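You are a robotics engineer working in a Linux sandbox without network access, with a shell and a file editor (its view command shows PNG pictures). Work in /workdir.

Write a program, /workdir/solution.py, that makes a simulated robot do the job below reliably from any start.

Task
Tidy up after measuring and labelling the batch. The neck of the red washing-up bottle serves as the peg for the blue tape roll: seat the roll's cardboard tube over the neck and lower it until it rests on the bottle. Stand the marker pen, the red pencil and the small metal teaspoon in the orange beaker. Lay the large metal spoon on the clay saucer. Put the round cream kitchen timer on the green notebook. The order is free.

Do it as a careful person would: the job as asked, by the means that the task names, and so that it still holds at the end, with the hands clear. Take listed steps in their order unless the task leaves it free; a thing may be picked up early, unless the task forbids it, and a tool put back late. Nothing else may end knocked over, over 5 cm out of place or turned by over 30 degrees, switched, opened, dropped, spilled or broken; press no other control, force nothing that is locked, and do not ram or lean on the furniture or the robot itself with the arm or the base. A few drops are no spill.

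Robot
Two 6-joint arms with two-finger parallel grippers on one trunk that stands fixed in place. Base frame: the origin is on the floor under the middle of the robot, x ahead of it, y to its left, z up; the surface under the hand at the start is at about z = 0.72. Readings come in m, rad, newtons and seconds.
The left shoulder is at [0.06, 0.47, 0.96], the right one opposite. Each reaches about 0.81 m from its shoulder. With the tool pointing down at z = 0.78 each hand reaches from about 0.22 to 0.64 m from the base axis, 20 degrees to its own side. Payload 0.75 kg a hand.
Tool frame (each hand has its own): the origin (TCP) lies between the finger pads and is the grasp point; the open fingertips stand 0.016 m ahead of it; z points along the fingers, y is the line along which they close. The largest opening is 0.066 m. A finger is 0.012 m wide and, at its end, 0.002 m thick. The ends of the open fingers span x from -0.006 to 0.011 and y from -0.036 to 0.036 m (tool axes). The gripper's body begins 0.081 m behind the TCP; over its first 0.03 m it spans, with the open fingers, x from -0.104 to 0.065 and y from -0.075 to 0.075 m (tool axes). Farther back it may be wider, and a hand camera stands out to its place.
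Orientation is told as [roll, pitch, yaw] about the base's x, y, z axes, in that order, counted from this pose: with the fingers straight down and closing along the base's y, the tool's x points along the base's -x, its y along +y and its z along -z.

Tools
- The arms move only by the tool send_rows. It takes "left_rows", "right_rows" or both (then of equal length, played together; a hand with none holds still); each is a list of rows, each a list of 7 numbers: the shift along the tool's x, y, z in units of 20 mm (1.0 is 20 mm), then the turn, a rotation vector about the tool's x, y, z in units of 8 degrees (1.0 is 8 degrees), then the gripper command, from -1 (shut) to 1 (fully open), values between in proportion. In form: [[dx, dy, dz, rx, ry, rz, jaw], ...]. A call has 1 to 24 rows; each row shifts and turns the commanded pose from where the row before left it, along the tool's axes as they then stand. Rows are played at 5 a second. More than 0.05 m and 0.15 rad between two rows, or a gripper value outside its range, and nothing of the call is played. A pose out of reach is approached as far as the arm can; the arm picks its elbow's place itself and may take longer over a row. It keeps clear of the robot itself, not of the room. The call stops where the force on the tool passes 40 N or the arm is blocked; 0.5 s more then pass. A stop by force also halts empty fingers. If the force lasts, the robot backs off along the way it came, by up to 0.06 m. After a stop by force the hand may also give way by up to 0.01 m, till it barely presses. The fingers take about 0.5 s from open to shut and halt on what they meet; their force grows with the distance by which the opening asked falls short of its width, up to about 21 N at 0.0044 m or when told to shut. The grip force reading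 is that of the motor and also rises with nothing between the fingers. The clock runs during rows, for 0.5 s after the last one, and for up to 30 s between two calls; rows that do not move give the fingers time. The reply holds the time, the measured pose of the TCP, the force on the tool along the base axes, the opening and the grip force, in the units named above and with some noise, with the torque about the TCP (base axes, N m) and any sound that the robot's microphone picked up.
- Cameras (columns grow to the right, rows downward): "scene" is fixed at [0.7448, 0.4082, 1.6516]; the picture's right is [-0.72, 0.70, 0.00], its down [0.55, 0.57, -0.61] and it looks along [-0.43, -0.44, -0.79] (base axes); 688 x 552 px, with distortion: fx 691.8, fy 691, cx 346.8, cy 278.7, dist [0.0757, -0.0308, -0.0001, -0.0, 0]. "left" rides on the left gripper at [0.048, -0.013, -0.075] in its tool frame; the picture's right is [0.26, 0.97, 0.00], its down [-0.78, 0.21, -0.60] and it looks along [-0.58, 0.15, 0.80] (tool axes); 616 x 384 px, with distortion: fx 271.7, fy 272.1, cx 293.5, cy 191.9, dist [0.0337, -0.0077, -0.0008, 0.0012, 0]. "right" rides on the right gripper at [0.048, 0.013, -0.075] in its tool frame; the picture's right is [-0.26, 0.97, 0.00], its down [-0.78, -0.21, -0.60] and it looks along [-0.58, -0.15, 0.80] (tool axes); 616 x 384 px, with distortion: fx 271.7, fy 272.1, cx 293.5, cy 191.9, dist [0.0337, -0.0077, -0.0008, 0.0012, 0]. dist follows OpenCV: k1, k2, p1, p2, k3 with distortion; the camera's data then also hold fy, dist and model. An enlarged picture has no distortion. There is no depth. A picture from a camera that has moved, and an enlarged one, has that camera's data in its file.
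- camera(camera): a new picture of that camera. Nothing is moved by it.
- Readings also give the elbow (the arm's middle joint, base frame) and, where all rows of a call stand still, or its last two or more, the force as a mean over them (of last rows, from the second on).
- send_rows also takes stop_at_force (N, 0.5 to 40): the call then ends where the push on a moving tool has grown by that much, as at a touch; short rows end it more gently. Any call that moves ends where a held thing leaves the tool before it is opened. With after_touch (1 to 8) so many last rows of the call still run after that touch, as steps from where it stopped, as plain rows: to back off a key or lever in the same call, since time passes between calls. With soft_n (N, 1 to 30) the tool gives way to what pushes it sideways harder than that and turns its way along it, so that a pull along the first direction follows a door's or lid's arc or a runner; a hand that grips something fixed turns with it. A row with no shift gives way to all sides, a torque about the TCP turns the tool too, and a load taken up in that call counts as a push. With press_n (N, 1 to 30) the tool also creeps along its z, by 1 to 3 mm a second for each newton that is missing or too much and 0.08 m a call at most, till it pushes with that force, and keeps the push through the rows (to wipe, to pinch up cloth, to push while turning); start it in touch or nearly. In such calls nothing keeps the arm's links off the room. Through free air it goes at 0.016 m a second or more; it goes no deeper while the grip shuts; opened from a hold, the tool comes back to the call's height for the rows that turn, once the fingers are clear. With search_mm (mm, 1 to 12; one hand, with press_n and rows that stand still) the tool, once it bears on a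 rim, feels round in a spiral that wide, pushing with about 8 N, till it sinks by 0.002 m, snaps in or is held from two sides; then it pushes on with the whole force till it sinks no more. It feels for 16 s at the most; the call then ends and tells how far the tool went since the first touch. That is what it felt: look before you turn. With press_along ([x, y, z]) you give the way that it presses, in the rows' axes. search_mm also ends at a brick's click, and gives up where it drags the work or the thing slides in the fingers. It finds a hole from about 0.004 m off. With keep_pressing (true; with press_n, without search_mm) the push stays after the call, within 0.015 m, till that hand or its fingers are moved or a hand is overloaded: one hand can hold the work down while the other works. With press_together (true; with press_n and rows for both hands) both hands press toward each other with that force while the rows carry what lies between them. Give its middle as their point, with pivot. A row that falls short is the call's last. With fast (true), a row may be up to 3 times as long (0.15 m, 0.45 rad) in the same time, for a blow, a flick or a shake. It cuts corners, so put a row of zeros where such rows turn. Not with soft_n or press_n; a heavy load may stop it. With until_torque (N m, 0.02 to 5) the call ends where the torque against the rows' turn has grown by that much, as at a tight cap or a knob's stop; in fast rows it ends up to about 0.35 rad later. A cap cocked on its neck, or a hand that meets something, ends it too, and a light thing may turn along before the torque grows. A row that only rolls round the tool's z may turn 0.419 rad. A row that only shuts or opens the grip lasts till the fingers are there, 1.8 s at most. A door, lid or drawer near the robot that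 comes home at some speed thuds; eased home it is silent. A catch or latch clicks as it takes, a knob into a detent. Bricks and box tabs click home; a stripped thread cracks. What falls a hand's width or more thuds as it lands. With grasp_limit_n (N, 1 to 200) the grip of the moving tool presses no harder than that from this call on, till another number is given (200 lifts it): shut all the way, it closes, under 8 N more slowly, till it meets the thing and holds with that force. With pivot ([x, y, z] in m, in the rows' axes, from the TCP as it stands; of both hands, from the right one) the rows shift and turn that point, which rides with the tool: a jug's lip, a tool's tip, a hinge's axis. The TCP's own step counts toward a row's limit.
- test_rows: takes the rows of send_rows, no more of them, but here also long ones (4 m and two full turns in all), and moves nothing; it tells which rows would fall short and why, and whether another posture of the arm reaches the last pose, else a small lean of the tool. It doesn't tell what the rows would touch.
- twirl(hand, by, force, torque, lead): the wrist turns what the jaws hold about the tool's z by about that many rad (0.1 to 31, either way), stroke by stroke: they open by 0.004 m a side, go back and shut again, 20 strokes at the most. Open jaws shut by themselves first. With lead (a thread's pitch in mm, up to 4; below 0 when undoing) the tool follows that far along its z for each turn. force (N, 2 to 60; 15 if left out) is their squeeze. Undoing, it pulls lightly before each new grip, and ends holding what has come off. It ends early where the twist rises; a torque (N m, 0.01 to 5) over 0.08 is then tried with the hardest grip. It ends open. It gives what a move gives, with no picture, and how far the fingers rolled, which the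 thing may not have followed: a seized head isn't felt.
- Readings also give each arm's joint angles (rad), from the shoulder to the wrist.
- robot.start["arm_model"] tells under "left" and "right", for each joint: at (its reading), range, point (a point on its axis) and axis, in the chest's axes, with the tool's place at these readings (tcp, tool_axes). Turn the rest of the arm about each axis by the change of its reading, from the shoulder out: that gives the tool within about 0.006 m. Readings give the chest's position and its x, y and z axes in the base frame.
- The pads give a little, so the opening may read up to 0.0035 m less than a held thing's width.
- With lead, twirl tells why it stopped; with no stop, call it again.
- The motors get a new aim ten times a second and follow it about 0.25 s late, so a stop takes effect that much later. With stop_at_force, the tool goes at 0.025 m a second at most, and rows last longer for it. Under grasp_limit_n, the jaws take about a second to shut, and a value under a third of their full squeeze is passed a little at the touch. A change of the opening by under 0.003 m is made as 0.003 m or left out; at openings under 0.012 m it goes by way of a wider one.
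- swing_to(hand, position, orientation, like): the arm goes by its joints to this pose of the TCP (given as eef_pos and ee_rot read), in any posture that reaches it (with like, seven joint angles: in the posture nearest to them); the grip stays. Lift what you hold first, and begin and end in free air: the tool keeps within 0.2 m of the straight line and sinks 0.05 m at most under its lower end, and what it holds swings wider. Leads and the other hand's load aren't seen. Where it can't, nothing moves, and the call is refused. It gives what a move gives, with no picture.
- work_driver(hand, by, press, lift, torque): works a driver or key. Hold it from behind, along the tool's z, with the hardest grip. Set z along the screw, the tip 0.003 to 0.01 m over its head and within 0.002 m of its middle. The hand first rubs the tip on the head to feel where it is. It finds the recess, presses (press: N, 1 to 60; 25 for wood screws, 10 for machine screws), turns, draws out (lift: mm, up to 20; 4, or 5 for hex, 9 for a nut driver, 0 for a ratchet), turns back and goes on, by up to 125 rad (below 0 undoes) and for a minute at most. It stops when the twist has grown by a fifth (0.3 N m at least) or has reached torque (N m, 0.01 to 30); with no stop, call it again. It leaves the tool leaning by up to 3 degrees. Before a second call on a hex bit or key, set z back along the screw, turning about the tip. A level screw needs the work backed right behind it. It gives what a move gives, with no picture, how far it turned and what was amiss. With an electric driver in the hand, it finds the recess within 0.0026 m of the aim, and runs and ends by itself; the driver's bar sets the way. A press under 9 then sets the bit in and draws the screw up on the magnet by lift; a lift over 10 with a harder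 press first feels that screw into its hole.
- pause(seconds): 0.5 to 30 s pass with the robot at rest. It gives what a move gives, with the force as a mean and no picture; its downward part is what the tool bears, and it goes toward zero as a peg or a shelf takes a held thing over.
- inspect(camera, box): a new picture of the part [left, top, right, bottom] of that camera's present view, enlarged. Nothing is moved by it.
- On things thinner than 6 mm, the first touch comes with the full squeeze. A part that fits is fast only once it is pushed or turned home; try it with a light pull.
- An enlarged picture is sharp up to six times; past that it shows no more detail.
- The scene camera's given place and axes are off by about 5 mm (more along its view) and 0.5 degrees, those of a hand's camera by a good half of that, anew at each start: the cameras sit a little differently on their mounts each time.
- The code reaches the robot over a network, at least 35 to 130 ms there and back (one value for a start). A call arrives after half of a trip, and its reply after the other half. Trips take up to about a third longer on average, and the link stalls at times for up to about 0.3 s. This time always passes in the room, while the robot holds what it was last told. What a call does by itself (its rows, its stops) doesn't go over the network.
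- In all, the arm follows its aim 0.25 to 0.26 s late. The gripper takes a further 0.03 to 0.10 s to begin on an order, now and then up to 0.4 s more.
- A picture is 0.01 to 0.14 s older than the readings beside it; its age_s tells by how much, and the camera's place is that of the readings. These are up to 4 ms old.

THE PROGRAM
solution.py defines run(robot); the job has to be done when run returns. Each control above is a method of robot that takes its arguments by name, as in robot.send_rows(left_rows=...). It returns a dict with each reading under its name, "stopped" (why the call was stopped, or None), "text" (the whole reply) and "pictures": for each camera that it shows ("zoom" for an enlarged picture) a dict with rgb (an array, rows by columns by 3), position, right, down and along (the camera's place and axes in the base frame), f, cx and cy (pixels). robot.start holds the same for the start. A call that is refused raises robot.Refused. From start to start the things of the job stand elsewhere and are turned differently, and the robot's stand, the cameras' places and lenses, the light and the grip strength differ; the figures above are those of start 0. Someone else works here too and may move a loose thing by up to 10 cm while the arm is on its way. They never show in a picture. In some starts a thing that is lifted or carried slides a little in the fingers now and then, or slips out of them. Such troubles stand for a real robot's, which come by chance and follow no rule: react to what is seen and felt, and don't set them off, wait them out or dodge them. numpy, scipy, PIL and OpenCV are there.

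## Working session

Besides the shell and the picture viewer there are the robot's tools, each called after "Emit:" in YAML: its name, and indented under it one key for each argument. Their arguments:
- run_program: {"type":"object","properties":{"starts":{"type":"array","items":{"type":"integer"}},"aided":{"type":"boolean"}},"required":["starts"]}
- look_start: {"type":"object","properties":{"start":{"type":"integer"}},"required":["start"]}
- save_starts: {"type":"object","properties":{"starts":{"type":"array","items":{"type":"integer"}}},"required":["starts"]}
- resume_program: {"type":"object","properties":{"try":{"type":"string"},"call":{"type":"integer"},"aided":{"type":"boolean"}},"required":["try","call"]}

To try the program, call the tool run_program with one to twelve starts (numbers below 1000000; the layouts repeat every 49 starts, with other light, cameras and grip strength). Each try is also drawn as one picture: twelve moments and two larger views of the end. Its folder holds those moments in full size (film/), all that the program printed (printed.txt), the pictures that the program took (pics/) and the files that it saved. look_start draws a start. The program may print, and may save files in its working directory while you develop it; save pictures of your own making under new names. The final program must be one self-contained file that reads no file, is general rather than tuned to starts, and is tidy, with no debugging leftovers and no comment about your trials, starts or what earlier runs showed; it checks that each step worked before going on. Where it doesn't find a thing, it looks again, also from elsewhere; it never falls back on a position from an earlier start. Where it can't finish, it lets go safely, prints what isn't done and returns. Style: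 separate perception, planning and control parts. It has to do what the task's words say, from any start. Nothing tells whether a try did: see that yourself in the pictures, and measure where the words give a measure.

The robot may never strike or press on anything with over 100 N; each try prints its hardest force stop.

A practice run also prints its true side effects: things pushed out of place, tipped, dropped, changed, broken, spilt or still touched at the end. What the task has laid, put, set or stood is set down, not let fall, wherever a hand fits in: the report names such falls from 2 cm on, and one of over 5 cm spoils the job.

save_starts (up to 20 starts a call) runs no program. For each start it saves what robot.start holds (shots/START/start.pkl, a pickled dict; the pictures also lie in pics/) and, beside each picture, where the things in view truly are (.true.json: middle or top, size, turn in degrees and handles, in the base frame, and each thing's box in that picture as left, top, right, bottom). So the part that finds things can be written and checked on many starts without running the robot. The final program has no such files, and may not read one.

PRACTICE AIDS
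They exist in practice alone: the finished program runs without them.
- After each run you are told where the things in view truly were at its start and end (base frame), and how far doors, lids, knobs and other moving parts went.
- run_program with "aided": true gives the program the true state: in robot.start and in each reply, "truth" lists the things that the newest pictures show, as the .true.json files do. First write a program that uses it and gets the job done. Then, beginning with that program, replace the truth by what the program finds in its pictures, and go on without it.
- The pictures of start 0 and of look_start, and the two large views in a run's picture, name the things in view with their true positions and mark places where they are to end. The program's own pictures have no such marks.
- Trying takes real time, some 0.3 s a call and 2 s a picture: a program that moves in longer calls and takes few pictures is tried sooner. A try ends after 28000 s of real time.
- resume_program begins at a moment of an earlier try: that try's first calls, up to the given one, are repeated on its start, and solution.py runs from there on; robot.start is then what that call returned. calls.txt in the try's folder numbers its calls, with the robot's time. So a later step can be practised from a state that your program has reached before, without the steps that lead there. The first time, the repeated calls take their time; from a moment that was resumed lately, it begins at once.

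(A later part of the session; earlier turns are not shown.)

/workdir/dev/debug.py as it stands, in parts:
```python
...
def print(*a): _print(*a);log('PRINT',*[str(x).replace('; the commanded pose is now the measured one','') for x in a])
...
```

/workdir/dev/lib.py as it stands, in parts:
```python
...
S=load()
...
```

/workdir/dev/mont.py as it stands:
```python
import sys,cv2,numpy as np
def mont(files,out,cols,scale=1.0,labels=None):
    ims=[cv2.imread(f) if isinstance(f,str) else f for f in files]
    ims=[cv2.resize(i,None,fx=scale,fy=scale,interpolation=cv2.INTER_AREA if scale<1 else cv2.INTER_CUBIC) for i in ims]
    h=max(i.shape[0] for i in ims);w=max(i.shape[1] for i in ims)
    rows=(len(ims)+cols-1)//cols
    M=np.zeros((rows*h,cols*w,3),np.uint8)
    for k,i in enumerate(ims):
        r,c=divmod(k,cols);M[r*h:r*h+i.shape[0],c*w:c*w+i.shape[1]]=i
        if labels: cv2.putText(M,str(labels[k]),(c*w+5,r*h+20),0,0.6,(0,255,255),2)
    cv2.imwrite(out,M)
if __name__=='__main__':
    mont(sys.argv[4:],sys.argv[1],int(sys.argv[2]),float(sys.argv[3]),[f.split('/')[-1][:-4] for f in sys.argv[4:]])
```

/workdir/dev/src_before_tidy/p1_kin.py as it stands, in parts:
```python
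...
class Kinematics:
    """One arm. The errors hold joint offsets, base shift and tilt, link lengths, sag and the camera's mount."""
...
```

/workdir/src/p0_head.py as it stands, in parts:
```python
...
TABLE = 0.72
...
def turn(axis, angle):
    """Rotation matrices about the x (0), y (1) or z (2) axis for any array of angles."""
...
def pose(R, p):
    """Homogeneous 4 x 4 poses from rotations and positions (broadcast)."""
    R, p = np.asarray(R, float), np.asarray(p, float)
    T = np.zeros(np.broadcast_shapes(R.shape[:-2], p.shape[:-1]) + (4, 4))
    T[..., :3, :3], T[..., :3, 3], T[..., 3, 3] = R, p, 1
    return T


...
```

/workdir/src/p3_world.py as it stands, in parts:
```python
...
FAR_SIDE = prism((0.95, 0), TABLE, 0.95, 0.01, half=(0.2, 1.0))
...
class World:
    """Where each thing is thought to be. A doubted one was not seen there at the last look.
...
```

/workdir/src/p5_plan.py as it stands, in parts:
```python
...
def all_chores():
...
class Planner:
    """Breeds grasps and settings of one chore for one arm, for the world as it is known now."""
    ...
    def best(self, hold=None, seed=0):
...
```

Emit:
run_program:
  starts: [24,25,26,27,28,29]

```text
start 24: the program ran to its end; ended at 541 s after 414 calls; force stops 0; side effects: none; picture: runs/053_start24/film.png
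truly, at the start (base frame, m): kitchen timer middle [0.512, -0.331, 0.737], turned -64.0 degrees; notebook middle [0.336, -0.469, 0.726], turned 152.0 degrees; spoon middle [0.244, 0.069, 0.729], turned -92.0 degrees; plant saucer middle [0.457, 0.255, 0.734], turned 175.0 degrees; marker pen middle [0.387, -0.059, 0.729], turned 160.0 degrees; orange beaker middle [0.557, -0.06, 0.778], turned -8.0 degrees; pencil middle [0.311, -0.145, 0.724], turned -12.0 degrees; teaspoon middle [0.482, -0.203, 0.727], turned 163.0 degrees; masking tape middle [0.352, 0.091, 0.732], turned -93.0 degrees; washing-up liquid middle [0.629, 0.097, 0.832], turned -178.0 degrees; dial middle [0.512, -0.331, 0.768], turned to 0.0 degrees (shut 0.0, open 355.0); white bottle cap middle [0.731, -0.307, 1.099], turned -46.0 degrees
truly, at the end (base frame, m): kitchen timer middle [0.335, -0.464, 0.75], turned -123.0 degrees; notebook middle [0.336, -0.469, 0.726], turned 152.0 degrees; spoon middle [0.418, 0.245, 0.746], turned 19.0 degrees; plant saucer middle [0.457, 0.255, 0.734], turned 175.0 degrees; marker pen middle [0.557, -0.059, 0.789], turned 55.0 degrees; orange beaker middle [0.557, -0.06, 0.778], turned -8.0 degrees; pencil middle [0.544, -0.08, 0.802], turned -71.0 degrees; teaspoon middle [0.565, -0.046, 0.789], turned -118.0 degrees; masking tape middle [0.628, 0.097, 0.86], turned -67.0 degrees; washing-up liquid middle [0.629, 0.097, 0.832], turned -178.0 degrees; dial middle [0.335, -0.464, 0.781], turned to 0.0 degrees (shut 0.0, open 355.0)
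truly, parts that move: dial turns from 0 (shut) to 355 (open) degrees: 0 at the start, 0 to 0 on the way, 0 at the end
the teaspoon is not where it was

start 25: the program ran to its end; ended at 476 s after 327 calls; force stops 0; side effects: none; picture: runs/053_start25/film.png
truly, at the start (base frame, m): kitchen timer middle [0.574, -0.234, 0.737], turned -161.0 degrees; notebook middle [0.384, -0.454, 0.726], turned -97.0 degrees; spoon middle [0.287, 0.084, 0.729], turned -98.0 degrees; plant saucer middle [0.489, 0.266, 0.734], turned 91.0 degrees; marker pen middle [0.344, -0.066, 0.729], turned 161.0 degrees; orange beaker middle [0.642, -0.027, 0.778], turned -144.0 degrees; pencil middle [0.321, -0.14, 0.724], turned 173.0 degrees; teaspoon middle [0.397, -0.247, 0.727], turned -5.0 degrees; masking tape middle [0.456, 0.077, 0.732], turned -103.0 degrees; washing-up liquid middle [0.639, 0.137, 0.832], turned 78.0 degrees; dial middle [0.574, -0.234, 0.768], turned to 0.0 degrees (shut 0.0, open 355.0); white bottle cap middle [0.781, -0.307, 1.099], turned -46.0 degrees; big vinegar bottle middle [0.781, -0.307, 0.913], turned -46.0 degrees
truly, at the end (base frame, m): kitchen timer middle [0.386, -0.454, 0.75], turned 113.0 degrees; notebook middle [0.384, -0.454, 0.726], turned -97.0 degrees; spoon middle [0.451, 0.26, 0.746], turned 7.0 degrees; plant saucer middle [0.489, 0.266, 0.734], turned 91.0 degrees; marker pen middle [0.644, -0.038, 0.787], turned 40.0 degrees; orange beaker middle [0.642, -0.027, 0.778], turned -144.0 degrees; pencil middle [0.633, -0.032, 0.8], turned 40.0 degrees; teaspoon middle [0.641, -0.006, 0.791], turned -94.0 degrees; masking tape middle [0.639, 0.137, 0.861], turned -73.0 degrees; washing-up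 liquid middle [0.639, 0.137, 0.832], turned 78.0 degrees; dial middle [0.386, -0.454, 0.781], turned to 0.0 degrees (shut 0.0, open 355.0)
truly, parts that move: dial turns from 0 (shut) to 355 (open) degrees: 0 at the start, 0 to 0 on the way, 0 at the end

start 26: the program ran to its end; ended at 590 s after 398 calls; force stops 0; side effects: none; picture: runs/053_start26/film.png
truly, at the start (base frame, m): kitchen timer middle [0.496, -0.206, 0.737], turned 78.0 degrees; notebook middle [0.306, -0.326, 0.726], turned 45.0 degrees; spoon middle [0.256, 0.259, 0.729], turned 56.0 degrees; plant saucer middle [0.42, 0.34, 0.734], turned -90.0 degrees; marker pen middle [0.38, 0.06, 0.729], turned 0.0 degrees; orange beaker middle [0.663, 0.062, 0.778], turned 145.0 degrees; pencil middle [0.32, -0.024, 0.724], turned -10.0 degrees; teaspoon middle [0.363, -0.089, 0.727], turned -174.0 degrees; masking tape middle [0.398, 0.188, 0.732], turned 93.0 degrees; washing-up liquid middle [0.617, 0.227, 0.832], turned 37.0 degrees; dial middle [0.496, -0.206, 0.768], turned to 0.0 degrees (shut 0.0, open 355.0)
truly, at the end (base frame, m): kitchen timer middle [0.324, -0.329, 0.75], turned 128.0 degrees; notebook middle [0.306, -0.326, 0.726], turned 45.0 degrees; spoon middle [0.385, 0.319, 0.746], turned 30.0 degrees; plant saucer middle [0.42, 0.34, 0.734], turned -90.0 degrees; marker pen middle [0.648, 0.07, 0.789], turned 3.0 degrees; orange beaker middle [0.663, 0.062, 0.778], turned 145.0 degrees; pencil middle [0.671, 0.074, 0.798], turned -102.0 degrees; teaspoon middle [0.64, 0.042, 0.791], turned 44.0 degrees; masking tape middle [0.616, 0.227, 0.86], turned 58.0 degrees; washing-up liquid middle [0.617, 0.227, 0.832], turned 37.0 degrees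; dial middle [0.324, -0.329, 0.781], turned to 0.0 degrees (shut 0.0, open 355.0)
truly, parts that move: dial turns from 0 (shut) to 355 (open) degrees: 0 at the start, 0 to 0 on the way, 0 at the end
the teaspoon is not where it was
the teaspoon is not where it was

start 27: the program ran to its end; ended at 704 s after 463 calls; force stops 0; side effects: none; picture: runs/053_start27/film.png
truly, at the start (base frame, m): kitchen timer middle [0.544, -0.182, 0.737], turned -59.0 degrees; notebook middle [0.346, -0.309, 0.726], turned 55.0 degrees; spoon middle [0.275, 0.239, 0.729], turned 97.0 degrees; plant saucer middle [0.593, 0.371, 0.734], turned 79.0 degrees; marker pen middle [0.41, 0.146, 0.729], turned 0.0 degrees; orange beaker middle [0.564, 0.01, 0.778], turned 149.0 degrees; pencil middle [0.367, 0.014, 0.724], turned -176.0 degrees; teaspoon middle [0.388, -0.04, 0.727], turned -164.0 degrees; masking tape middle [0.415, 0.312, 0.732], turned 75.0 degrees; washing-up liquid middle [0.635, 0.126, 0.832], turned -22.0 degrees; dial middle [0.544, -0.182, 0.768], turned to 0.0 degrees (shut 0.0, open 355.0)
truly, at the end (base frame, m): kitchen timer middle [0.347, -0.304, 0.75], turned 178.0 degrees; notebook middle [0.346, -0.309, 0.726], turned 55.0 degrees; spoon middle [0.557, 0.354, 0.746], turned 27.0 degrees; plant saucer middle [0.593, 0.371, 0.734], turned 80.0 degrees; marker pen middle [0.569, 0.01, 0.787], turned -70.0 degrees; orange beaker middle [0.579, 0.007, 0.778], turned 141.0 degrees; pencil middle [0.58, -0.003, 0.801], turned -101.0 degrees; teaspoon middle [0.587, 0.005, 0.783], turned 152.0 degrees; masking tape middle [0.636, 0.126, 0.859], turned -61.0 degrees; washing-up liquid middle [0.635, 0.126, 0.832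], turned -22.0 degrees; dial middle [0.347, -0.304, 0.781], turned to 0.0 degrees (shut 0.0, open 355.0)
truly, parts that move: dial turns from 0 (shut) to 355 (open) degrees: 0 at the start, 0 to 0 on the way, 0 at the end
the timer is not where it was
the right arm was stopped: stopped in row 4 (right hand): the held thing left the tool; the commanded pose is now the measured one

start 28: the program ran to its end; ended at 477 s after 373 calls; force stops 0; side effects: none; picture: runs/053_start28/film.png
truly, at the start (base frame, m): kitchen timer middle [0.531, -0.219, 0.737], turned 63.0 degrees; notebook middle [0.346, -0.37, 0.726], turned -78.0 degrees; spoon middle [0.301, 0.122, 0.729], turned 94.0 degrees; plant saucer middle [0.47, 0.19, 0.734], turned -90.0 degrees; marker pen middle [0.492, -0.083, 0.729], turned 8.0 degrees; orange beaker middle [0.706, -0.121, 0.778], turned -180.0 degrees; pencil middle [0.42, -0.155, 0.724], turned 2.0 degrees; teaspoon middle [0.332, -0.22, 0.727], turned 170.0 degrees; masking tape middle [0.443, 0.016, 0.732], turned 9.0 degrees; washing-up liquid middle [0.658, 0.124, 0.832], turned 16.0 degrees; dial middle [0.531, -0.219, 0.768], turned to 0.0 degrees (shut 0.0, open 355.0)
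truly, at the end (base frame, m): kitchen timer middle [0.347, -0.371, 0.75], turned 0.0 degrees; notebook middle [0.346, -0.37, 0.726], turned -78.0 degrees; spoon middle [0.447, 0.155, 0.746], turned 56.0 degrees; plant saucer middle [0.47, 0.19, 0.734], turned -90.0 degrees; marker pen middle [0.697, -0.127, 0.788], turned 46.0 degrees; orange beaker middle [0.706, -0.121, 0.778], turned -180.0 degrees; pencil middle [0.68, -0.118, 0.802], turned 48.0 degrees; teaspoon middle [0.682, -0.135, 0.79], turned 28.0 degrees; masking tape middle [0.658, 0.126, 0.861], turned -6.0 degrees; washing-up liquid middle [0.658, 0.124, 0.832], turned 16.0 degrees; dial middle [0.347, -0.371, 0.781], turned to 0.0 degrees (shut 0.0, open 355.0)
truly, parts that move: dial turns from 0 (shut) to 355 (open) degrees: 0 at the start, 0 to 0 on the way, 0 at the end

start 29: the program ran to its end; ended at 557 s after 381 calls; force stops 0; side effects: none; picture: runs/053_start29/film.png
truly, at the start (base frame, m): kitchen timer middle [0.486, -0.411, 0.737], turned 171.0 degrees; notebook middle [0.295, -0.412, 0.726], turned 29.0 degrees; spoon middle [0.251, 0.083, 0.729], turned 109.0 degrees; plant saucer middle [0.42, 0.19, 0.734], turned -90.0 degrees; marker pen middle [0.354, -0.102, 0.729], turned -152.0 degrees; orange beaker middle [0.598, -0.084, 0.778], turned -118.0 degrees; pencil middle [0.457, -0.17, 0.724], turned 6.0 degrees; teaspoon middle [0.38, -0.25, 0.727], turned 0.0 degrees; masking tape middle [0.384, 0.017, 0.732], turned 100.0 degrees; washing-up liquid middle [0.549, 0.053, 0.832], turned 62.0 degrees; dial middle [0.486, -0.411, 0.768], turned to 0.0 degrees (shut 0.0, open 355.0); white bottle cap middle [0.731, -0.357, 1.099],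 turned -46.0 degrees
truly, at the end (base frame, m): kitchen timer middle [0.301, -0.408, 0.75], turned 115.0 degrees; notebook middle [0.295, -0.412, 0.726], turned 29.0 degrees; spoon middle [0.41, 0.152, 0.746], turned 75.0 degrees; plant saucer middle [0.42, 0.19, 0.734], turned -90.0 degrees; marker pen middle [0.609, -0.092, 0.788], turned 46.0 degrees; orange beaker middle [0.598, -0.088, 0.778], turned -115.0 degrees; pencil middle [0.6, -0.086, 0.803], turned -166.0 degrees; teaspoon middle [0.61, -0.075, 0.789], turned -144.0 degrees; masking tape middle [0.548, 0.052, 0.86], turned 91.0 degrees; washing-up liquid middle [0.549, 0.053, 0.832], turned 62.0 degrees; dial middle [0.301, -0.408, 0.781], turned to 0.0 degrees (shut 0.0, open 355.0)
truly, parts that move: dial turns from 0 (shut) to 355 (open) degrees: 0 at the start, 0 to 0 on the way, 0 at the end
```

Emit:
run_program:
  starts: [30,31,32,33,34,35]

```text
start 30: the program ran to its end; ended at 529 s after 392 calls; force stops 0; side effects: none; picture: runs/054_start30/film.png
truly, at the start (base frame, m): kitchen timer middle [0.472, -0.216, 0.737], turned 5.0 degrees; notebook middle [0.287, -0.336, 0.726], turned -87.0 degrees; spoon middle [0.254, 0.136, 0.729], turned 105.0 degrees; plant saucer middle [0.418, 0.347, 0.734], turned -96.0 degrees; marker pen middle [0.38, 0.06, 0.729], turned 0.0 degrees; orange beaker middle [0.552, 0.012, 0.778], turned 124.0 degrees; pencil middle [0.327, -0.04, 0.724], turned -29.0 degrees; teaspoon middle [0.326, -0.134, 0.727], turned -179.0 degrees; masking tape middle [0.411, 0.17, 0.732], turned -49.0 degrees; washing-up liquid middle [0.656, 0.154, 0.832], turned 51.0 degrees; dial middle [0.472, -0.216, 0.768], turned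 to 0.0 degrees (shut 0.0, open 355.0)
truly, at the end (base frame, m): kitchen timer middle [0.288, -0.337, 0.75], turned 86.0 degrees; notebook middle [0.287, -0.336, 0.726], turned -87.0 degrees; spoon middle [0.425, 0.306, 0.746], turned 102.0 degrees; plant saucer middle [0.418, 0.347, 0.734], turned -96.0 degrees; marker pen middle [0.548, 0.016, 0.789], turned 46.0 degrees; orange beaker middle [0.553, 0.012, 0.778], turned 124.0 degrees; pencil middle [0.533, 0.006, 0.8], turned 157.0 degrees; teaspoon middle [0.563, 0.023, 0.788], turned -138.0 degrees; masking tape middle [0.656, 0.154, 0.861], turned -78.0 degrees; washing-up liquid middle [0.656, 0.154, 0.832], turned 51.0 degrees; dial middle [0.288, -0.337, 0.781], turned to 0.0 degrees (shut 0.0, open 355.0)
truly, parts that move: dial turns from 0 (shut) to 355 (open) degrees: 0 at the start, 0 to 0 on the way, 0 at the end
the marker is not where it was

start 31: the program ran to its end; ended at 499 s after 361 calls; force stops 0; side effects: none; picture: runs/054_start31/film.png
truly, at the start (base frame, m): kitchen timer middle [0.547, -0.255, 0.737], turned 109.0 degrees; notebook middle [0.358, -0.375, 0.726], turned 116.0 degrees; spoon middle [0.239, 0.206, 0.729], turned -91.0 degrees; plant saucer middle [0.46, 0.3, 0.734], turned 176.0 degrees; marker pen middle [0.43, 0.012, 0.729], turned 8.0 degrees; orange beaker middle [0.518, -0.135, 0.778], turned 86.0 degrees; pencil middle [0.343, -0.074, 0.724], turned -147.0 degrees; teaspoon middle [0.377, -0.17, 0.727], turned 176.0 degrees; masking tape middle [0.426, 0.127, 0.732], turned -28.0 degrees; washing-up liquid middle [0.652, 0.043, 0.832], turned -81.0 degrees; white bottle cap middle [0.731, -0.257, 1.099], turned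 -46.0 degrees; dial middle [0.547, -0.255, 0.768], turned to 0.0 degrees (shut 0.0, open 355.0)
truly, at the end (base frame, m): kitchen timer middle [0.359, -0.369, 0.75], turned -173.0 degrees; notebook middle [0.358, -0.375, 0.726], turned 116.0 degrees; spoon middle [0.446, 0.332, 0.746], turned -78.0 degrees; plant saucer middle [0.46, 0.3, 0.734], turned 177.0 degrees; marker pen middle [0.501, -0.123, 0.791], turned 18.0 degrees; orange beaker middle [0.519, -0.134, 0.778], turned 86.0 degrees; pencil middle [0.518, -0.119, 0.799], turned 72.0 degrees; teaspoon middle [0.528, -0.125, 0.787], turned -125.0 degrees; masking tape middle [0.653, 0.042, 0.86], turned -91.0 degrees; washing-up liquid middle [0.652, 0.043, 0.832], turned -82.0 degrees; dial middle [0.359, -0.369, 0.781], turned to 0.0 degrees (shut 0.0, open 355.0)
truly, parts that move: dial turns from 0 (shut) to 355 (open) degrees: 0 at the start, 0 to 0 on the way, 0 at the end

start 32: the program ran to its end; ended at 488 s after 347 calls; force stops 0; side effects: none; picture: runs/054_start32/film.png
truly, at the start (base frame, m): kitchen timer middle [0.514, -0.346, 0.737], turned -78.0 degrees; notebook middle [0.303, -0.358, 0.726], turned 99.0 degrees; spoon middle [0.26, 0.08, 0.729], turned -90.0 degrees; plant saucer middle [0.42, 0.24, 0.734], turned -90.0 degrees; marker pen middle [0.404, -0.014, 0.729], turned -147.0 degrees; orange beaker middle [0.561, -0.061, 0.778], turned 2.0 degrees; pencil middle [0.31, -0.123, 0.724], turned 153.0 degrees; teaspoon middle [0.518, -0.204, 0.727], turned 5.0 degrees; masking tape middle [0.37, 0.1, 0.732], turned -90.0 degrees; washing-up liquid middle [0.593, 0.106, 0.832], turned -11.0 degrees; dial middle [0.514, -0.346,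 0.768], turned to 0.0 degrees (shut 0.0, open 355.0)
truly, at the end (base frame, m): kitchen timer middle [0.306, -0.353, 0.75], turned -152.0 degrees; notebook middle [0.303, -0.358, 0.726], turned 99.0 degrees; spoon middle [0.392, 0.248, 0.746], turned -173.0 degrees; plant saucer middle [0.352, 0.246, 0.734], turned -91.0 degrees; marker pen middle [0.559, -0.053, 0.788], turned 52.0 degrees; orange beaker middle [0.561, -0.061, 0.778], turned 2.0 degrees; pencil middle [0.558, -0.058, 0.803], turned -86.0 degrees; teaspoon middle [0.575, -0.051, 0.789], turned -140.0 degrees; masking tape middle [0.592, 0.116, 0.858], turned -162.0 degrees; washing-up liquid middle [0.593, 0.106, 0.832], turned -11.0 degrees; dial middle [0.306, -0.353, 0.781], turned to 0.0 degrees (shut 0.0, open 355.0)
truly, parts that move: dial turns from 0 (shut) to 355 (open) degrees: 0 at the start, 0 to 0 on the way, 0 at the end

start 33: the program ran to its end; ended at 432 s after 279 calls; force stops 0; side effects: none; picture: runs/054_start33/film.png
truly, at the start (base frame, m): kitchen timer middle [0.592, -0.28, 0.737], turned -126.0 degrees; notebook middle [0.356, -0.332, 0.726], turned -173.0 degrees; spoon middle [0.274, 0.136, 0.729], turned -92.0 degrees; plant saucer middle [0.413, 0.3, 0.734], turned 82.0 degrees; marker pen middle [0.43, 0.01, 0.729], turned 0.0 degrees; orange beaker middle [0.628, -0.057, 0.778], turned -171.0 degrees; pencil middle [0.443, -0.036, 0.724], turned 3.0 degrees; teaspoon middle [0.389, -0.175, 0.727], turned 178.0 degrees; masking tape middle [0.401, 0.12, 0.732], turned 132.0 degrees; washing-up liquid middle [0.711, 0.132, 0.832], turned 85.0 degrees; microfibre cloth middle [0.392, -0.952, 0.723], its own corners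 [[0.273, -0.841, 0.723], [0.28, -1.063, 0.723], [0.504, -1.058, 0.723], [0.498, -0.836, 0.724]], 100% lying open
truly, at the end (base frame, m): kitchen timer middle [0.354, -0.329, 0.75], turned 165.0 degrees; notebook middle [0.356, -0.332, 0.726], turned -173.0 degrees; spoon middle [0.375, 0.289, 0.746], turned 14.0 degrees; plant saucer middle [0.413, 0.3, 0.734], turned 82.0 degrees; marker pen middle [0.61, -0.048, 0.789], turned 38.0 degrees; orange beaker middle [0.628, -0.057, 0.778], turned -171.0 degrees; pencil middle [0.62, -0.055, 0.801], turned -38.0 degrees; teaspoon middle [0.638, -0.05, 0.787], turned -142.0 degrees; masking tape middle [0.401, 0.12, 0.732], turned 132.0 degrees; washing-up liquid middle [0.711, 0.132, 0.832], turned 85.0 degrees; dial middle [0.354, -0.329, 0.781], turned to 0.0 degrees (shut 0.0, open 355.0)
truly, parts that move: dial turns from 0 (shut) to 355 (open) degrees: 0 at the start, 0 to 0 on the way, 0 at the end
no arm has a way to move the tape
no arm has a way to move the tape
no arm has a way to move the tape
not done: the tape is not known to be on or in the bottle

start 34: the program ran to its end; ended at 624 s after 470 calls; force stops 0; side effects: none; picture: runs/054_start34/film.png
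truly, at the start (base frame, m): kitchen timer middle [0.556, -0.258, 0.737], turned 27.0 degrees; notebook middle [0.375, -0.403, 0.726], turned -77.0 degrees; spoon middle [0.317, 0.1, 0.729], turned 78.0 degrees; plant saucer middle [0.534, 0.243, 0.734], turned 73.0 degrees; marker pen middle [0.444, -0.07, 0.729], turned 0.0 degrees; orange beaker middle [0.615, -0.113, 0.778], turned -176.0 degrees; pencil middle [0.45, -0.197, 0.724], turned 115.0 degrees; teaspoon middle [0.291, -0.162, 0.727], turned 93.0 degrees; masking tape middle [0.465, 0.046, 0.732], turned -175.0 degrees; washing-up liquid middle [0.629, -0.004, 0.832], turned 132.0 degrees; dial middle [0.556, -0.258, 0.768], turned to 0.0 degrees (shut 0.0, open 355.0)
truly, at the end (base frame, m): kitchen timer middle [0.376, -0.405, 0.75], turned 77.0 degrees; notebook middle [0.375, -0.403, 0.726], turned -77.0 degrees; spoon middle [0.511, 0.211, 0.746], turned 54.0 degrees; plant saucer middle [0.534, 0.243, 0.734], turned 73.0 degrees; marker pen middle [0.616, -0.111, 0.788], turned -151.0 degrees; orange beaker middle [0.615, -0.113, 0.778], turned -176.0 degrees; pencil middle [0.638, -0.117, 0.801], turned -138.0 degrees; teaspoon middle [0.628, -0.103, 0.789], turned -154.0 degrees; masking tape middle [0.628, -0.005, 0.862], turned -171.0 degrees; washing-up liquid middle [0.629, -0.004, 0.832], turned 132.0 degrees; dial middle [0.376, -0.405, 0.781], turned to 0.0 degrees (shut 0.0, open 355.0)
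truly, parts that move: dial turns from 0 (shut) to 355 (open) degrees: 0 at the start, 0 to 0 on the way, 0 at the end
the timer slid in the fingers and was stood back
the right arm was stopped: stopped in row 6 (right hand): the held thing left the tool; the commanded pose is now the measured one

start 35: the program ran to its end; ended at 572 s after 424 calls; force stops 0; side effects: none; picture: runs/054_start35/film.png
truly, at the start (base frame, m): kitchen timer middle [0.521, -0.364, 0.737], turned -165.0 degrees; notebook middle [0.336, -0.505, 0.726], turned -121.0 degrees; spoon middle [0.238, -0.028, 0.729], turned -103.0 degrees; plant saucer middle [0.42, 0.19, 0.734], turned -90.0 degrees; marker pen middle [0.38, -0.111, 0.729], turned -163.0 degrees; orange beaker middle [0.634, -0.134, 0.778], turned -67.0 degrees; pencil middle [0.383, -0.192, 0.724], turned 176.0 degrees; teaspoon middle [0.386, -0.314, 0.727], turned -14.0 degrees; masking tape middle [0.377, 0.01, 0.732], turned 34.0 degrees; washing-up liquid middle [0.614, 0.018, 0.832], turned -88.0 degrees; white bottle cap middle [0.731, -0.357, 1.099], turned -46.0 degrees; dial middle [0.521, -0.364, 0.768], turned to 0.0 degrees (shut 0.0, open 355.0); big vinegar bottle middle [0.731, -0.357, 0.913], turned -46.0 degrees
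truly, at the end (base frame, m): kitchen timer middle [0.337, -0.506, 0.75], turned 135.0 degrees; notebook middle [0.336, -0.505, 0.726], turned -121.0 degrees; spoon middle [0.402, 0.151, 0.746], turned 67.0 degrees; plant saucer middle [0.42, 0.19, 0.734], turned -90.0 degrees; marker pen middle [0.642, -0.142, 0.787], turned 16.0 degrees; orange beaker middle [0.634, -0.134, 0.778], turned -67.0 degrees; pencil middle [0.629, -0.155, 0.8], turned 126.0 degrees; teaspoon middle [0.648, -0.126, 0.789], turned -153.0 degrees; masking tape middle [0.612, 0.018, 0.861], turned 83.0 degrees; washing-up liquid middle [0.614, 0.018, 0.832], turned -88.0 degrees; dial middle [0.337, -0.506, 0.781], turned to 0.0 degrees (shut 0.0, open 355.0)
truly, parts that move: dial turns from 0 (shut) to 355 (open) degrees: 0 at the start, 0 to 0 on the way, 0 at the end
the pencil is not where it was
```

View /workdir/runs/054_start33/film.png

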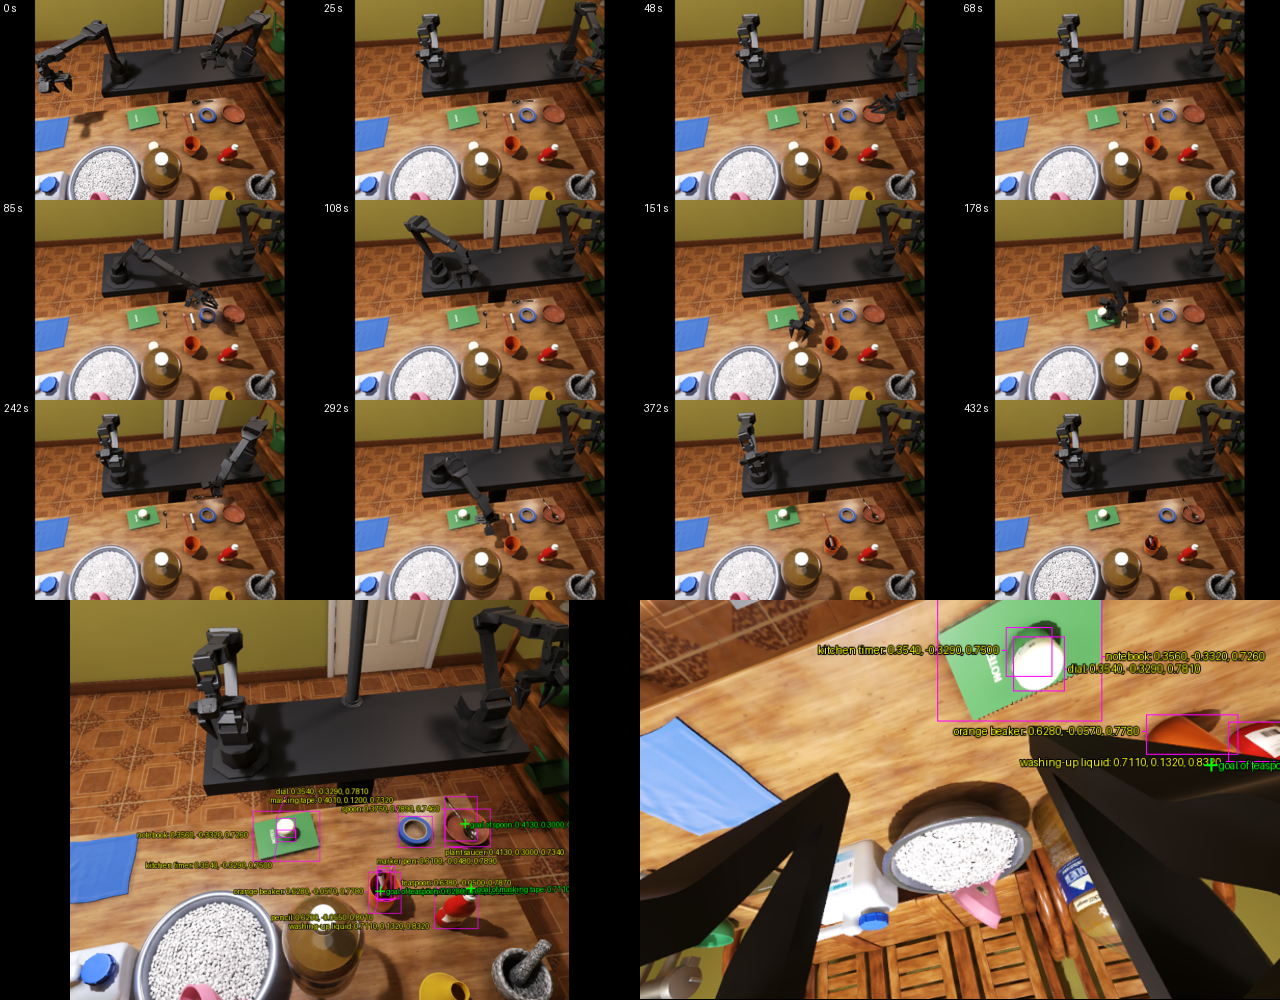

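View /workdir/runs/054_start32/film.png

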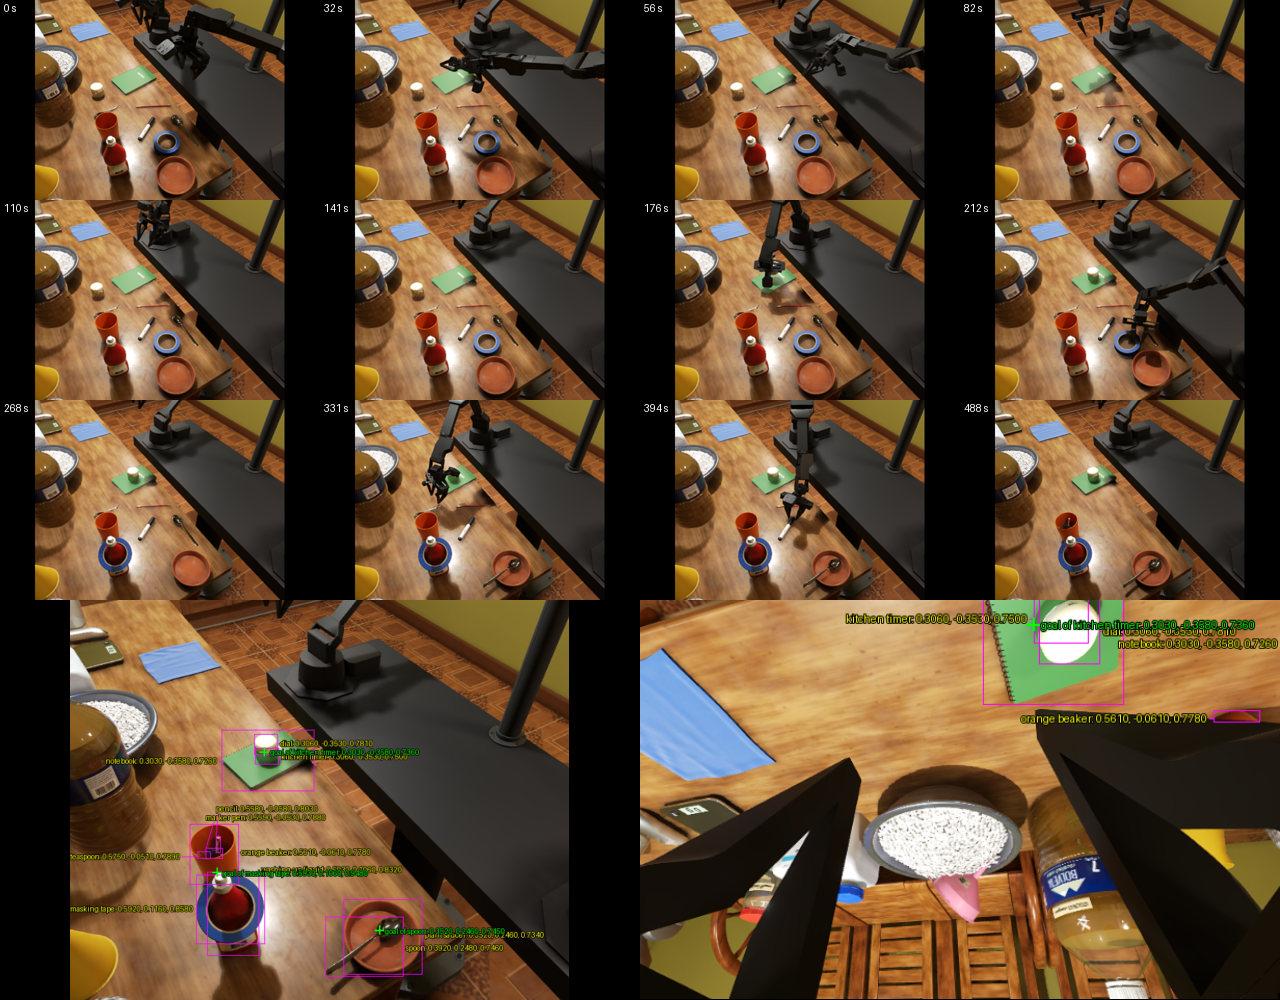

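```bash
cd /workdir/dev; ls ../runs/054_start33 ../runs/054_start33/pics | head -30; cat > t70.py <<'E'
from lib import *
import types,time
def world(P):
    w=World();w.unexplored=set()
    for k,(x,y,a) in P.items(): w.poses[k]=pose(turn(2,np.radians(a)),[x,y,TABLE])
    return w
P=dict(timer=(.354,-.329,0),notebook=(.356,-.332,-173),spoon=(.274,.136,-92),saucer=(.413,.3,0),marker=(.43,.01,0),beaker=(.628,-.057,0),pencil=(.443,-.036,3),teaspoon=(.389,-.175,178),tape=(.401,.12,0),bottle=(.711,.132,85),vinegar=(.781,-.307,0))
arms=[types.SimpleNamespace(side=s,model=Kinematics([0.06,y,0.96])) for s,y in (('left',.47),('right',-.47))]
w=world(P);c=all_chores()[1]
for far in (0.95,1.0,1.05):
    S.FAR_SIDE[0]=far
    print(far,[round(Planner(w,c,a).best().cost,1) for a in arms])
E
python t70.py
```

```text
../runs/054_start33:
calls.txt
film
film.png
pics
printed.txt
solution.py

../runs/054_start33/pics:
000_left.json
000_left.png
000_right.json
000_right.png
000_scene.json
000_scene.png
004_zoom.json
004_zoom.png
005_zoom.json
005_zoom.png
006_zoom.json
006_zoom.png
007_zoom.json
007_zoom.png
008_zoom.json
008_zoom.png
009_zoom.json
009_zoom.png
012_left.json
012_left.png
014_left.json
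0.95 [np.float64(48.9), np.float64(101.1)]
1.0 [np.float64(2.3), np.float64(54.5)]
1.05 [np.float64(2.3), np.float64(54.5)]
```

```bash
cd /workdir/runs/054_start32; awk '{print substr($0,1,60)}' calls.txt | grep -n "camera\|inspect" | awk -F: '{print $2 $3}' | sed -n 30,75p
```

```text
62 141.1 s inspect
63 141.1 s inspect
64 141.2 s inspect
72 153.7 s camera
73 154.7 s inspect
77 158.4 s camera
78 159.3 s inspect
84 164.7 s camera
86 166.7 s camera
89 170.8 s camera
90 171.8 s inspect
93 174.7 s camera
94 175.6 s inspect
107 192.2 s inspect
108 192.2 s inspect
109 192.3 s inspect
110 192.4 s inspect
111 192.4 s inspect
112 192.5 s inspect
113 192.6 s inspect
114 192.7 s inspect
117 202.5 s camera
118 203.3 s inspect
121 206.2 s camera
122 207.0 s inspect
132 220.5 s camera
133 220.9 s inspect
138 226.0 s camera
139 226.3 s inspect
150 242.3 s inspect
151 242.4 s inspect
152 242.4 s inspect
153 242.5 s inspect
154 242.6 s inspect
155 242.7 s inspect
156 242.7 s inspect
157 242.8 s inspect
159 249.6 s camera
161 254.0 s camera
163 259.0 s camera
166 268.0 s inspect
167 268.1 s inspect
168 268.1 s inspect
169 268.2 s inspect
170 268.3 s inspect
171 268.3 s inspect
```

```bash
cd /workdir && ls && cat src/p3_world.py
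```

```text
__pycache__
build.sh
dev
pics
runs
shots
solution.py
src
start0


# ======================================================================================
# Perception: the state of the table
# ======================================================================================

BYSTANDERS = ("vinegar", "basin")
FAR_SIDE = prism((0.95, 0), TABLE, 0.95, 0.01, half=(0.2, 1.0))


def around(point, reach):
    """Spots on the level of a point, round it."""
    return raster(point[:2] - reach, point[:2] + reach, 0.004, point[2]).reshape(-1, 3)


class World:
    """Where each thing is thought to be. A doubted one was not seen there at the last look.
    Lists of views begin with one of the scene camera."""

    SURE, LIKELY, POSSIBLE = 0.62, 0.52, 0.42   # fits
    UNCHANGED, SHADED = 0.2, 0.55               # shares of a thing's edges that noise, or shadows, may change

    def __init__(self):
        self.shapes = all_shapes()
        self.things = [name for name in self.shapes if name not in BYSTANDERS]
        self.poses, self.hosts, self.doubted = {}, {}, set()
        self.witnesses = {}     # views that show a thing where it is
        self.last_seen = {}     # the latest scene view that showed it
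        self.rests = {}         # the poses, in its host's frame, that it may have come to rest in
        self.suspected = {}     # the hosts of things that seem to have missed them
        self.bad_grasps = {name: [] for name in self.things}    # holds that the hand failed to get
        self.false_alarms = dict.fromkeys(self.shapes, 0)
        self.unexplored = {name for name, shape in self.shapes.items() if shape.height > 0.1}

    def solids(self, name):
        shape, T = self.shapes[name], self.poses[name]
        return placed(shape.solids, T) if T[2, 2] > 0.995 or shape.balls is None else as_prisms(carried(T, shape.balls))

    def obstacles(self, side, without=()):
        """All that an arm must not touch: also the other arm at rest, and wherever a tall thing may stand unseen."""
        prisms = [FAR_SIDE, prism((0.04, -0.47 if side == "left" else 0.47), 1.0, 1.35, 0.09, half=(0.17, 0))]
        for name in self.unexplored - set(self.poses):
            shape = self.shapes[name]
            low, high = np.array(shape.region)
            prisms.append(prism((low + high) / 2, TABLE, TABLE + shape.height, shape.width, half=(high - low) / 2))
        return prisms + [solid for name in self.poses if name not in without for solid in self.solids(name)]

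    def unobscured(self, name, views, host=None):
        """The views without what other things hide. The thing's host hides nothing of it."""
        open_to = {name, host} | self.doubted.difference(self.hosts)
        solids = [corners_of(self.solids(other)) for other in self.poses if other not in open_to]
        return [view.blocked_by(solids) for view in views]

    def knows(self, name):
        return name in self.poses and name not in self.doubted

    def done(self, chore):
        return self.hosts.get(chore.thing) == chore.host and self.knows(chore.thing)

    def believe(self, name, T, views):
        """Take the pose that these views show; what rests on the thing goes along."""
        for guest in [guest for guest, host in self.hosts.items() if host == name]:
            self.poses[guest] = T @ inverse(self.poses[name]) @ self.poses[guest]
        self.poses[name], self.last_seen[name] = T, views[0]
        showing = [view for view in views[1:] if judge(self.shapes[name], [view], T).shown > 0.1]
        self.witnesses[name] = views[:1] + showing[:10]
        self.doubted.discard(name)

    def suppose(self, name, T):
        """A thing has been let go on the table, as yet unseen."""
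        self.poses[name], self.witnesses[name] = T, []
        self.hosts.pop(name, None)
        self.doubted.discard(name)

    def suppose_on(self, name, host, rests):
        """A thing has been let go on its host, as yet unseen."""
        self.suppose(name, self.poses[host] @ rests[0])
        self.hosts[name], self.rests[name] = host, rests

    def change(self, name, view, T):
        """The share of the edges of a thing at pose T that have changed in a scene view since it was last seen."""
        points, shows = astride(view, self.shapes[name].outline, T[None], 0.001)
        differs, seen = changes(view, self.last_seen[name], points.mean(0)[shows])
        return differs[seen].mean() if seen.sum() >= 8 else 1.0

    def plausible(self, name, views, spots):
        """Thin things are easily mistaken: they are sought only clear of the others, and where the scene has changed.
        Where the scene camera does not see, it takes a hand's camera."""
        shape = self.shapes[name]
        if not shape.thin:
            return spots
        others = [solid for other in self.poses if other != name and self.knows(other) for solid in self.solids(other)]
        points = spots + UP * 0.008
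        keep = distance_to(others, points) > 0.6 * shape.solids[-1][5]
        keep &= np.any([view.sees(points) for view in views], 0)
        if name in self.last_seen:
            differs, seen = changes(views[0], self.last_seen[name], points)
            keep &= differs | ~seen
        return spots[keep]

    def track(self, name, views, follow=True):
        """See whether a thing is still in its place. If it is near there instead, follow it or else doubt it."""
        shape, T, views = self.shapes[name], self.poses[name], self.unobscured(name, views)
        change = self.change(name, views[0], T)
        if change < self.UNCHANGED:
            self.false_alarms[name] += name in self.doubted
        else:
            here, patience = judge(shape, views, T), 0.15 * self.false_alarms[name]
            if here.shown < 0.25:
                return
            other = self.nearby(name, views)
            here = other if displacement(shape, T, other.T) < 0.004 and other.fit > here.fit else here
            moved = other.fit > max(here.fit + 0.12 + patience, self.LIKELY if change > self.SHADED else CLEAR_FIT)
            if moved and follow:
                return self.believe(name, other.T, views)
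            if moved or (change > self.SHADED and here.fit < self.POSSIBLE - patience):
                return self.doubted.add(name)
        self.doubted.discard(name)
        if len(views) > 1:
            self.poses[name] = polish(shape, self.witnesses[name] + views, T, level_moves(shape, T), 0.0015).T
            self.witnesses[name] = self.witnesses[name][:12] + views[1:]

    def nearby(self, name, views):
        """The best sighting of a thing that may have slid."""
        shape, T = self.shapes[name], self.poses[name]
        spots = self.plausible(name, views, around(apply(T, shape.hub * EX[None])[0], 0.13))
        best = strongest([polish(shape, views, T, level_moves(shape, T)), search(shape, views, views, spots)])
        return self.unturned(name, views, best)

    def unturned(self, name, views, sighting):
        """A bulky thing keeps its turn, unless the views speak against that."""
        shape, T = self.shapes[name], self.poses[name]
        slid = polish(shape, views, pose(T[:3, :3], sighting.T[:3, 3]), level_moves(shape, T)[:2])
        return judge(shape, views, slid.T if slid.fit > sighting.fit - 0.06 and not shape.thin else sighting.T)

    def refine(self, name, views):
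        """Place a thing exactly by views from several sides. If they do not bear it out, the sighting was false."""
        shape, host = self.shapes[name], self.suspected.pop(name, None)
        views = self.unobscured(name, views, self.hosts.get(name))
        best = search(shape, views, views, around(apply(self.poses[name], shape.hub * EX[None])[0], 0.025))
        if best.fit > (self.SURE if host else self.LIKELY):
            self.believe(name, self.unturned(name, views, best).T, views)
        elif host:
            self.suppose_on(name, host, self.rests[name])
        elif shape.thin:
            del self.poses[name], self.last_seen[name]
        else:
            self.doubted.add(name)

    def find(self, name, views, least=LIKELY):
        """Search the table for a thing; the first view leads, and if that will not do, all of them."""
        shape, views = self.shapes[name], self.unobscured(name, views)
        step = 0.008 if name in BYSTANDERS else 0.004
        spots = self.plausible(name, views, raster(*shape.region, step).reshape(-1, 3))
        best = search(shape, views[:1], views, spots)
        if len(views) > 1 and (best.fit < self.SURE or name in BYSTANDERS):
            best = strongest([best, search(shape, views, views, spots)])
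        scenery = shape.thin and name in self.last_seen and self.change(name, views[0], best.T) < self.UNCHANGED
        if best.fit > least and not scenery:
            self.hosts.pop(name, None)
            self.believe(name, best.T, views)

    def confirm(self, name, views):
        """See whether a thing rests on its host. In the beaker little of it shows, so it must not lie elsewhere."""
        shape, host = self.shapes[name], self.hosts[name]
        open_views = self.unobscured(name, views, host)
        if host == "beaker":
            self.find(name, views, self.SURE)
            if name not in self.hosts:
                self.suspected[name] = host
        elif not self.witnesses[name] or self.change(name, open_views[0], self.poses[name]) > self.UNCHANGED:
            rests = self.poses[host] @ self.rests[name]
            best = strongest(polish(shape, open_views, T, level_moves(shape, T), 0.006) for T in rests)
            if best.fit > self.POSSIBLE:
                self.believe(name, best.T, open_views)
            else:
                self.doubted.add(name)

    def survey(self, views, names):
        """Check these things against views of the whole table, and search for those that are missing."""
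        for name in sorted(names, key=lambda name: name in self.hosts):
            if name in self.hosts:
                self.confirm(name, views)
            elif name in self.poses:
                self.track(name, views)
            if self.knows(name):
                self.last_seen[name] = self.unobscured(name, views[:1], self.hosts.get(name))[0]
            else:
                self.find(name, views)
            if name in self.suspected and not self.knows(name):
                self.suppose_on(name, self.suspected.pop(name), self.rests[name])
```

```bash
cd /workdir && cat dev/t70.py; cat build.sh; wc -l src/*; md5sum solution.py
```

```text
from lib import *
import types,time
def world(P):
    w=World();w.unexplored=set()
    for k,(x,y,a) in P.items(): w.poses[k]=pose(turn(2,np.radians(a)),[x,y,TABLE])
    return w
P=dict(timer=(.354,-.329,0),notebook=(.356,-.332,-173),spoon=(.274,.136,-92),saucer=(.413,.3,0),marker=(.43,.01,0),beaker=(.628,-.057,0),pencil=(.443,-.036,3),teaspoon=(.389,-.175,178),tape=(.401,.12,0),bottle=(.711,.132,85),vinegar=(.781,-.307,0))
arms=[types.SimpleNamespace(side=s,model=Kinematics([0.06,y,0.96])) for s,y in (('left',.47),('right',-.47))]
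w=world(P);c=all_chores()[1]
for far in (0.95,1.0,1.05):
    S.FAR_SIDE[0]=far
    print(far,[round(Planner(w,c,a).best().cost,1) for a in arms])
#!/bin/bash
cd /workdir; cat src/p[0-9]*.py "$@" > solution.py; python -m py_compile solution.py && wc -l solution.py
   188 src/p0_head.py
   101 src/p1_kin.py
   355 src/p2_view.py
   351 src/p3_find.py
   191 src/p3_world.py
   133 src/p4_space.py
   341 src/p5_plan.py
   206 src/p6_ctrl.py
   321 src/p7_job.py
  2187 total
59b0b8fcd7a17f8d966793525b90d0b1  solution.py
```

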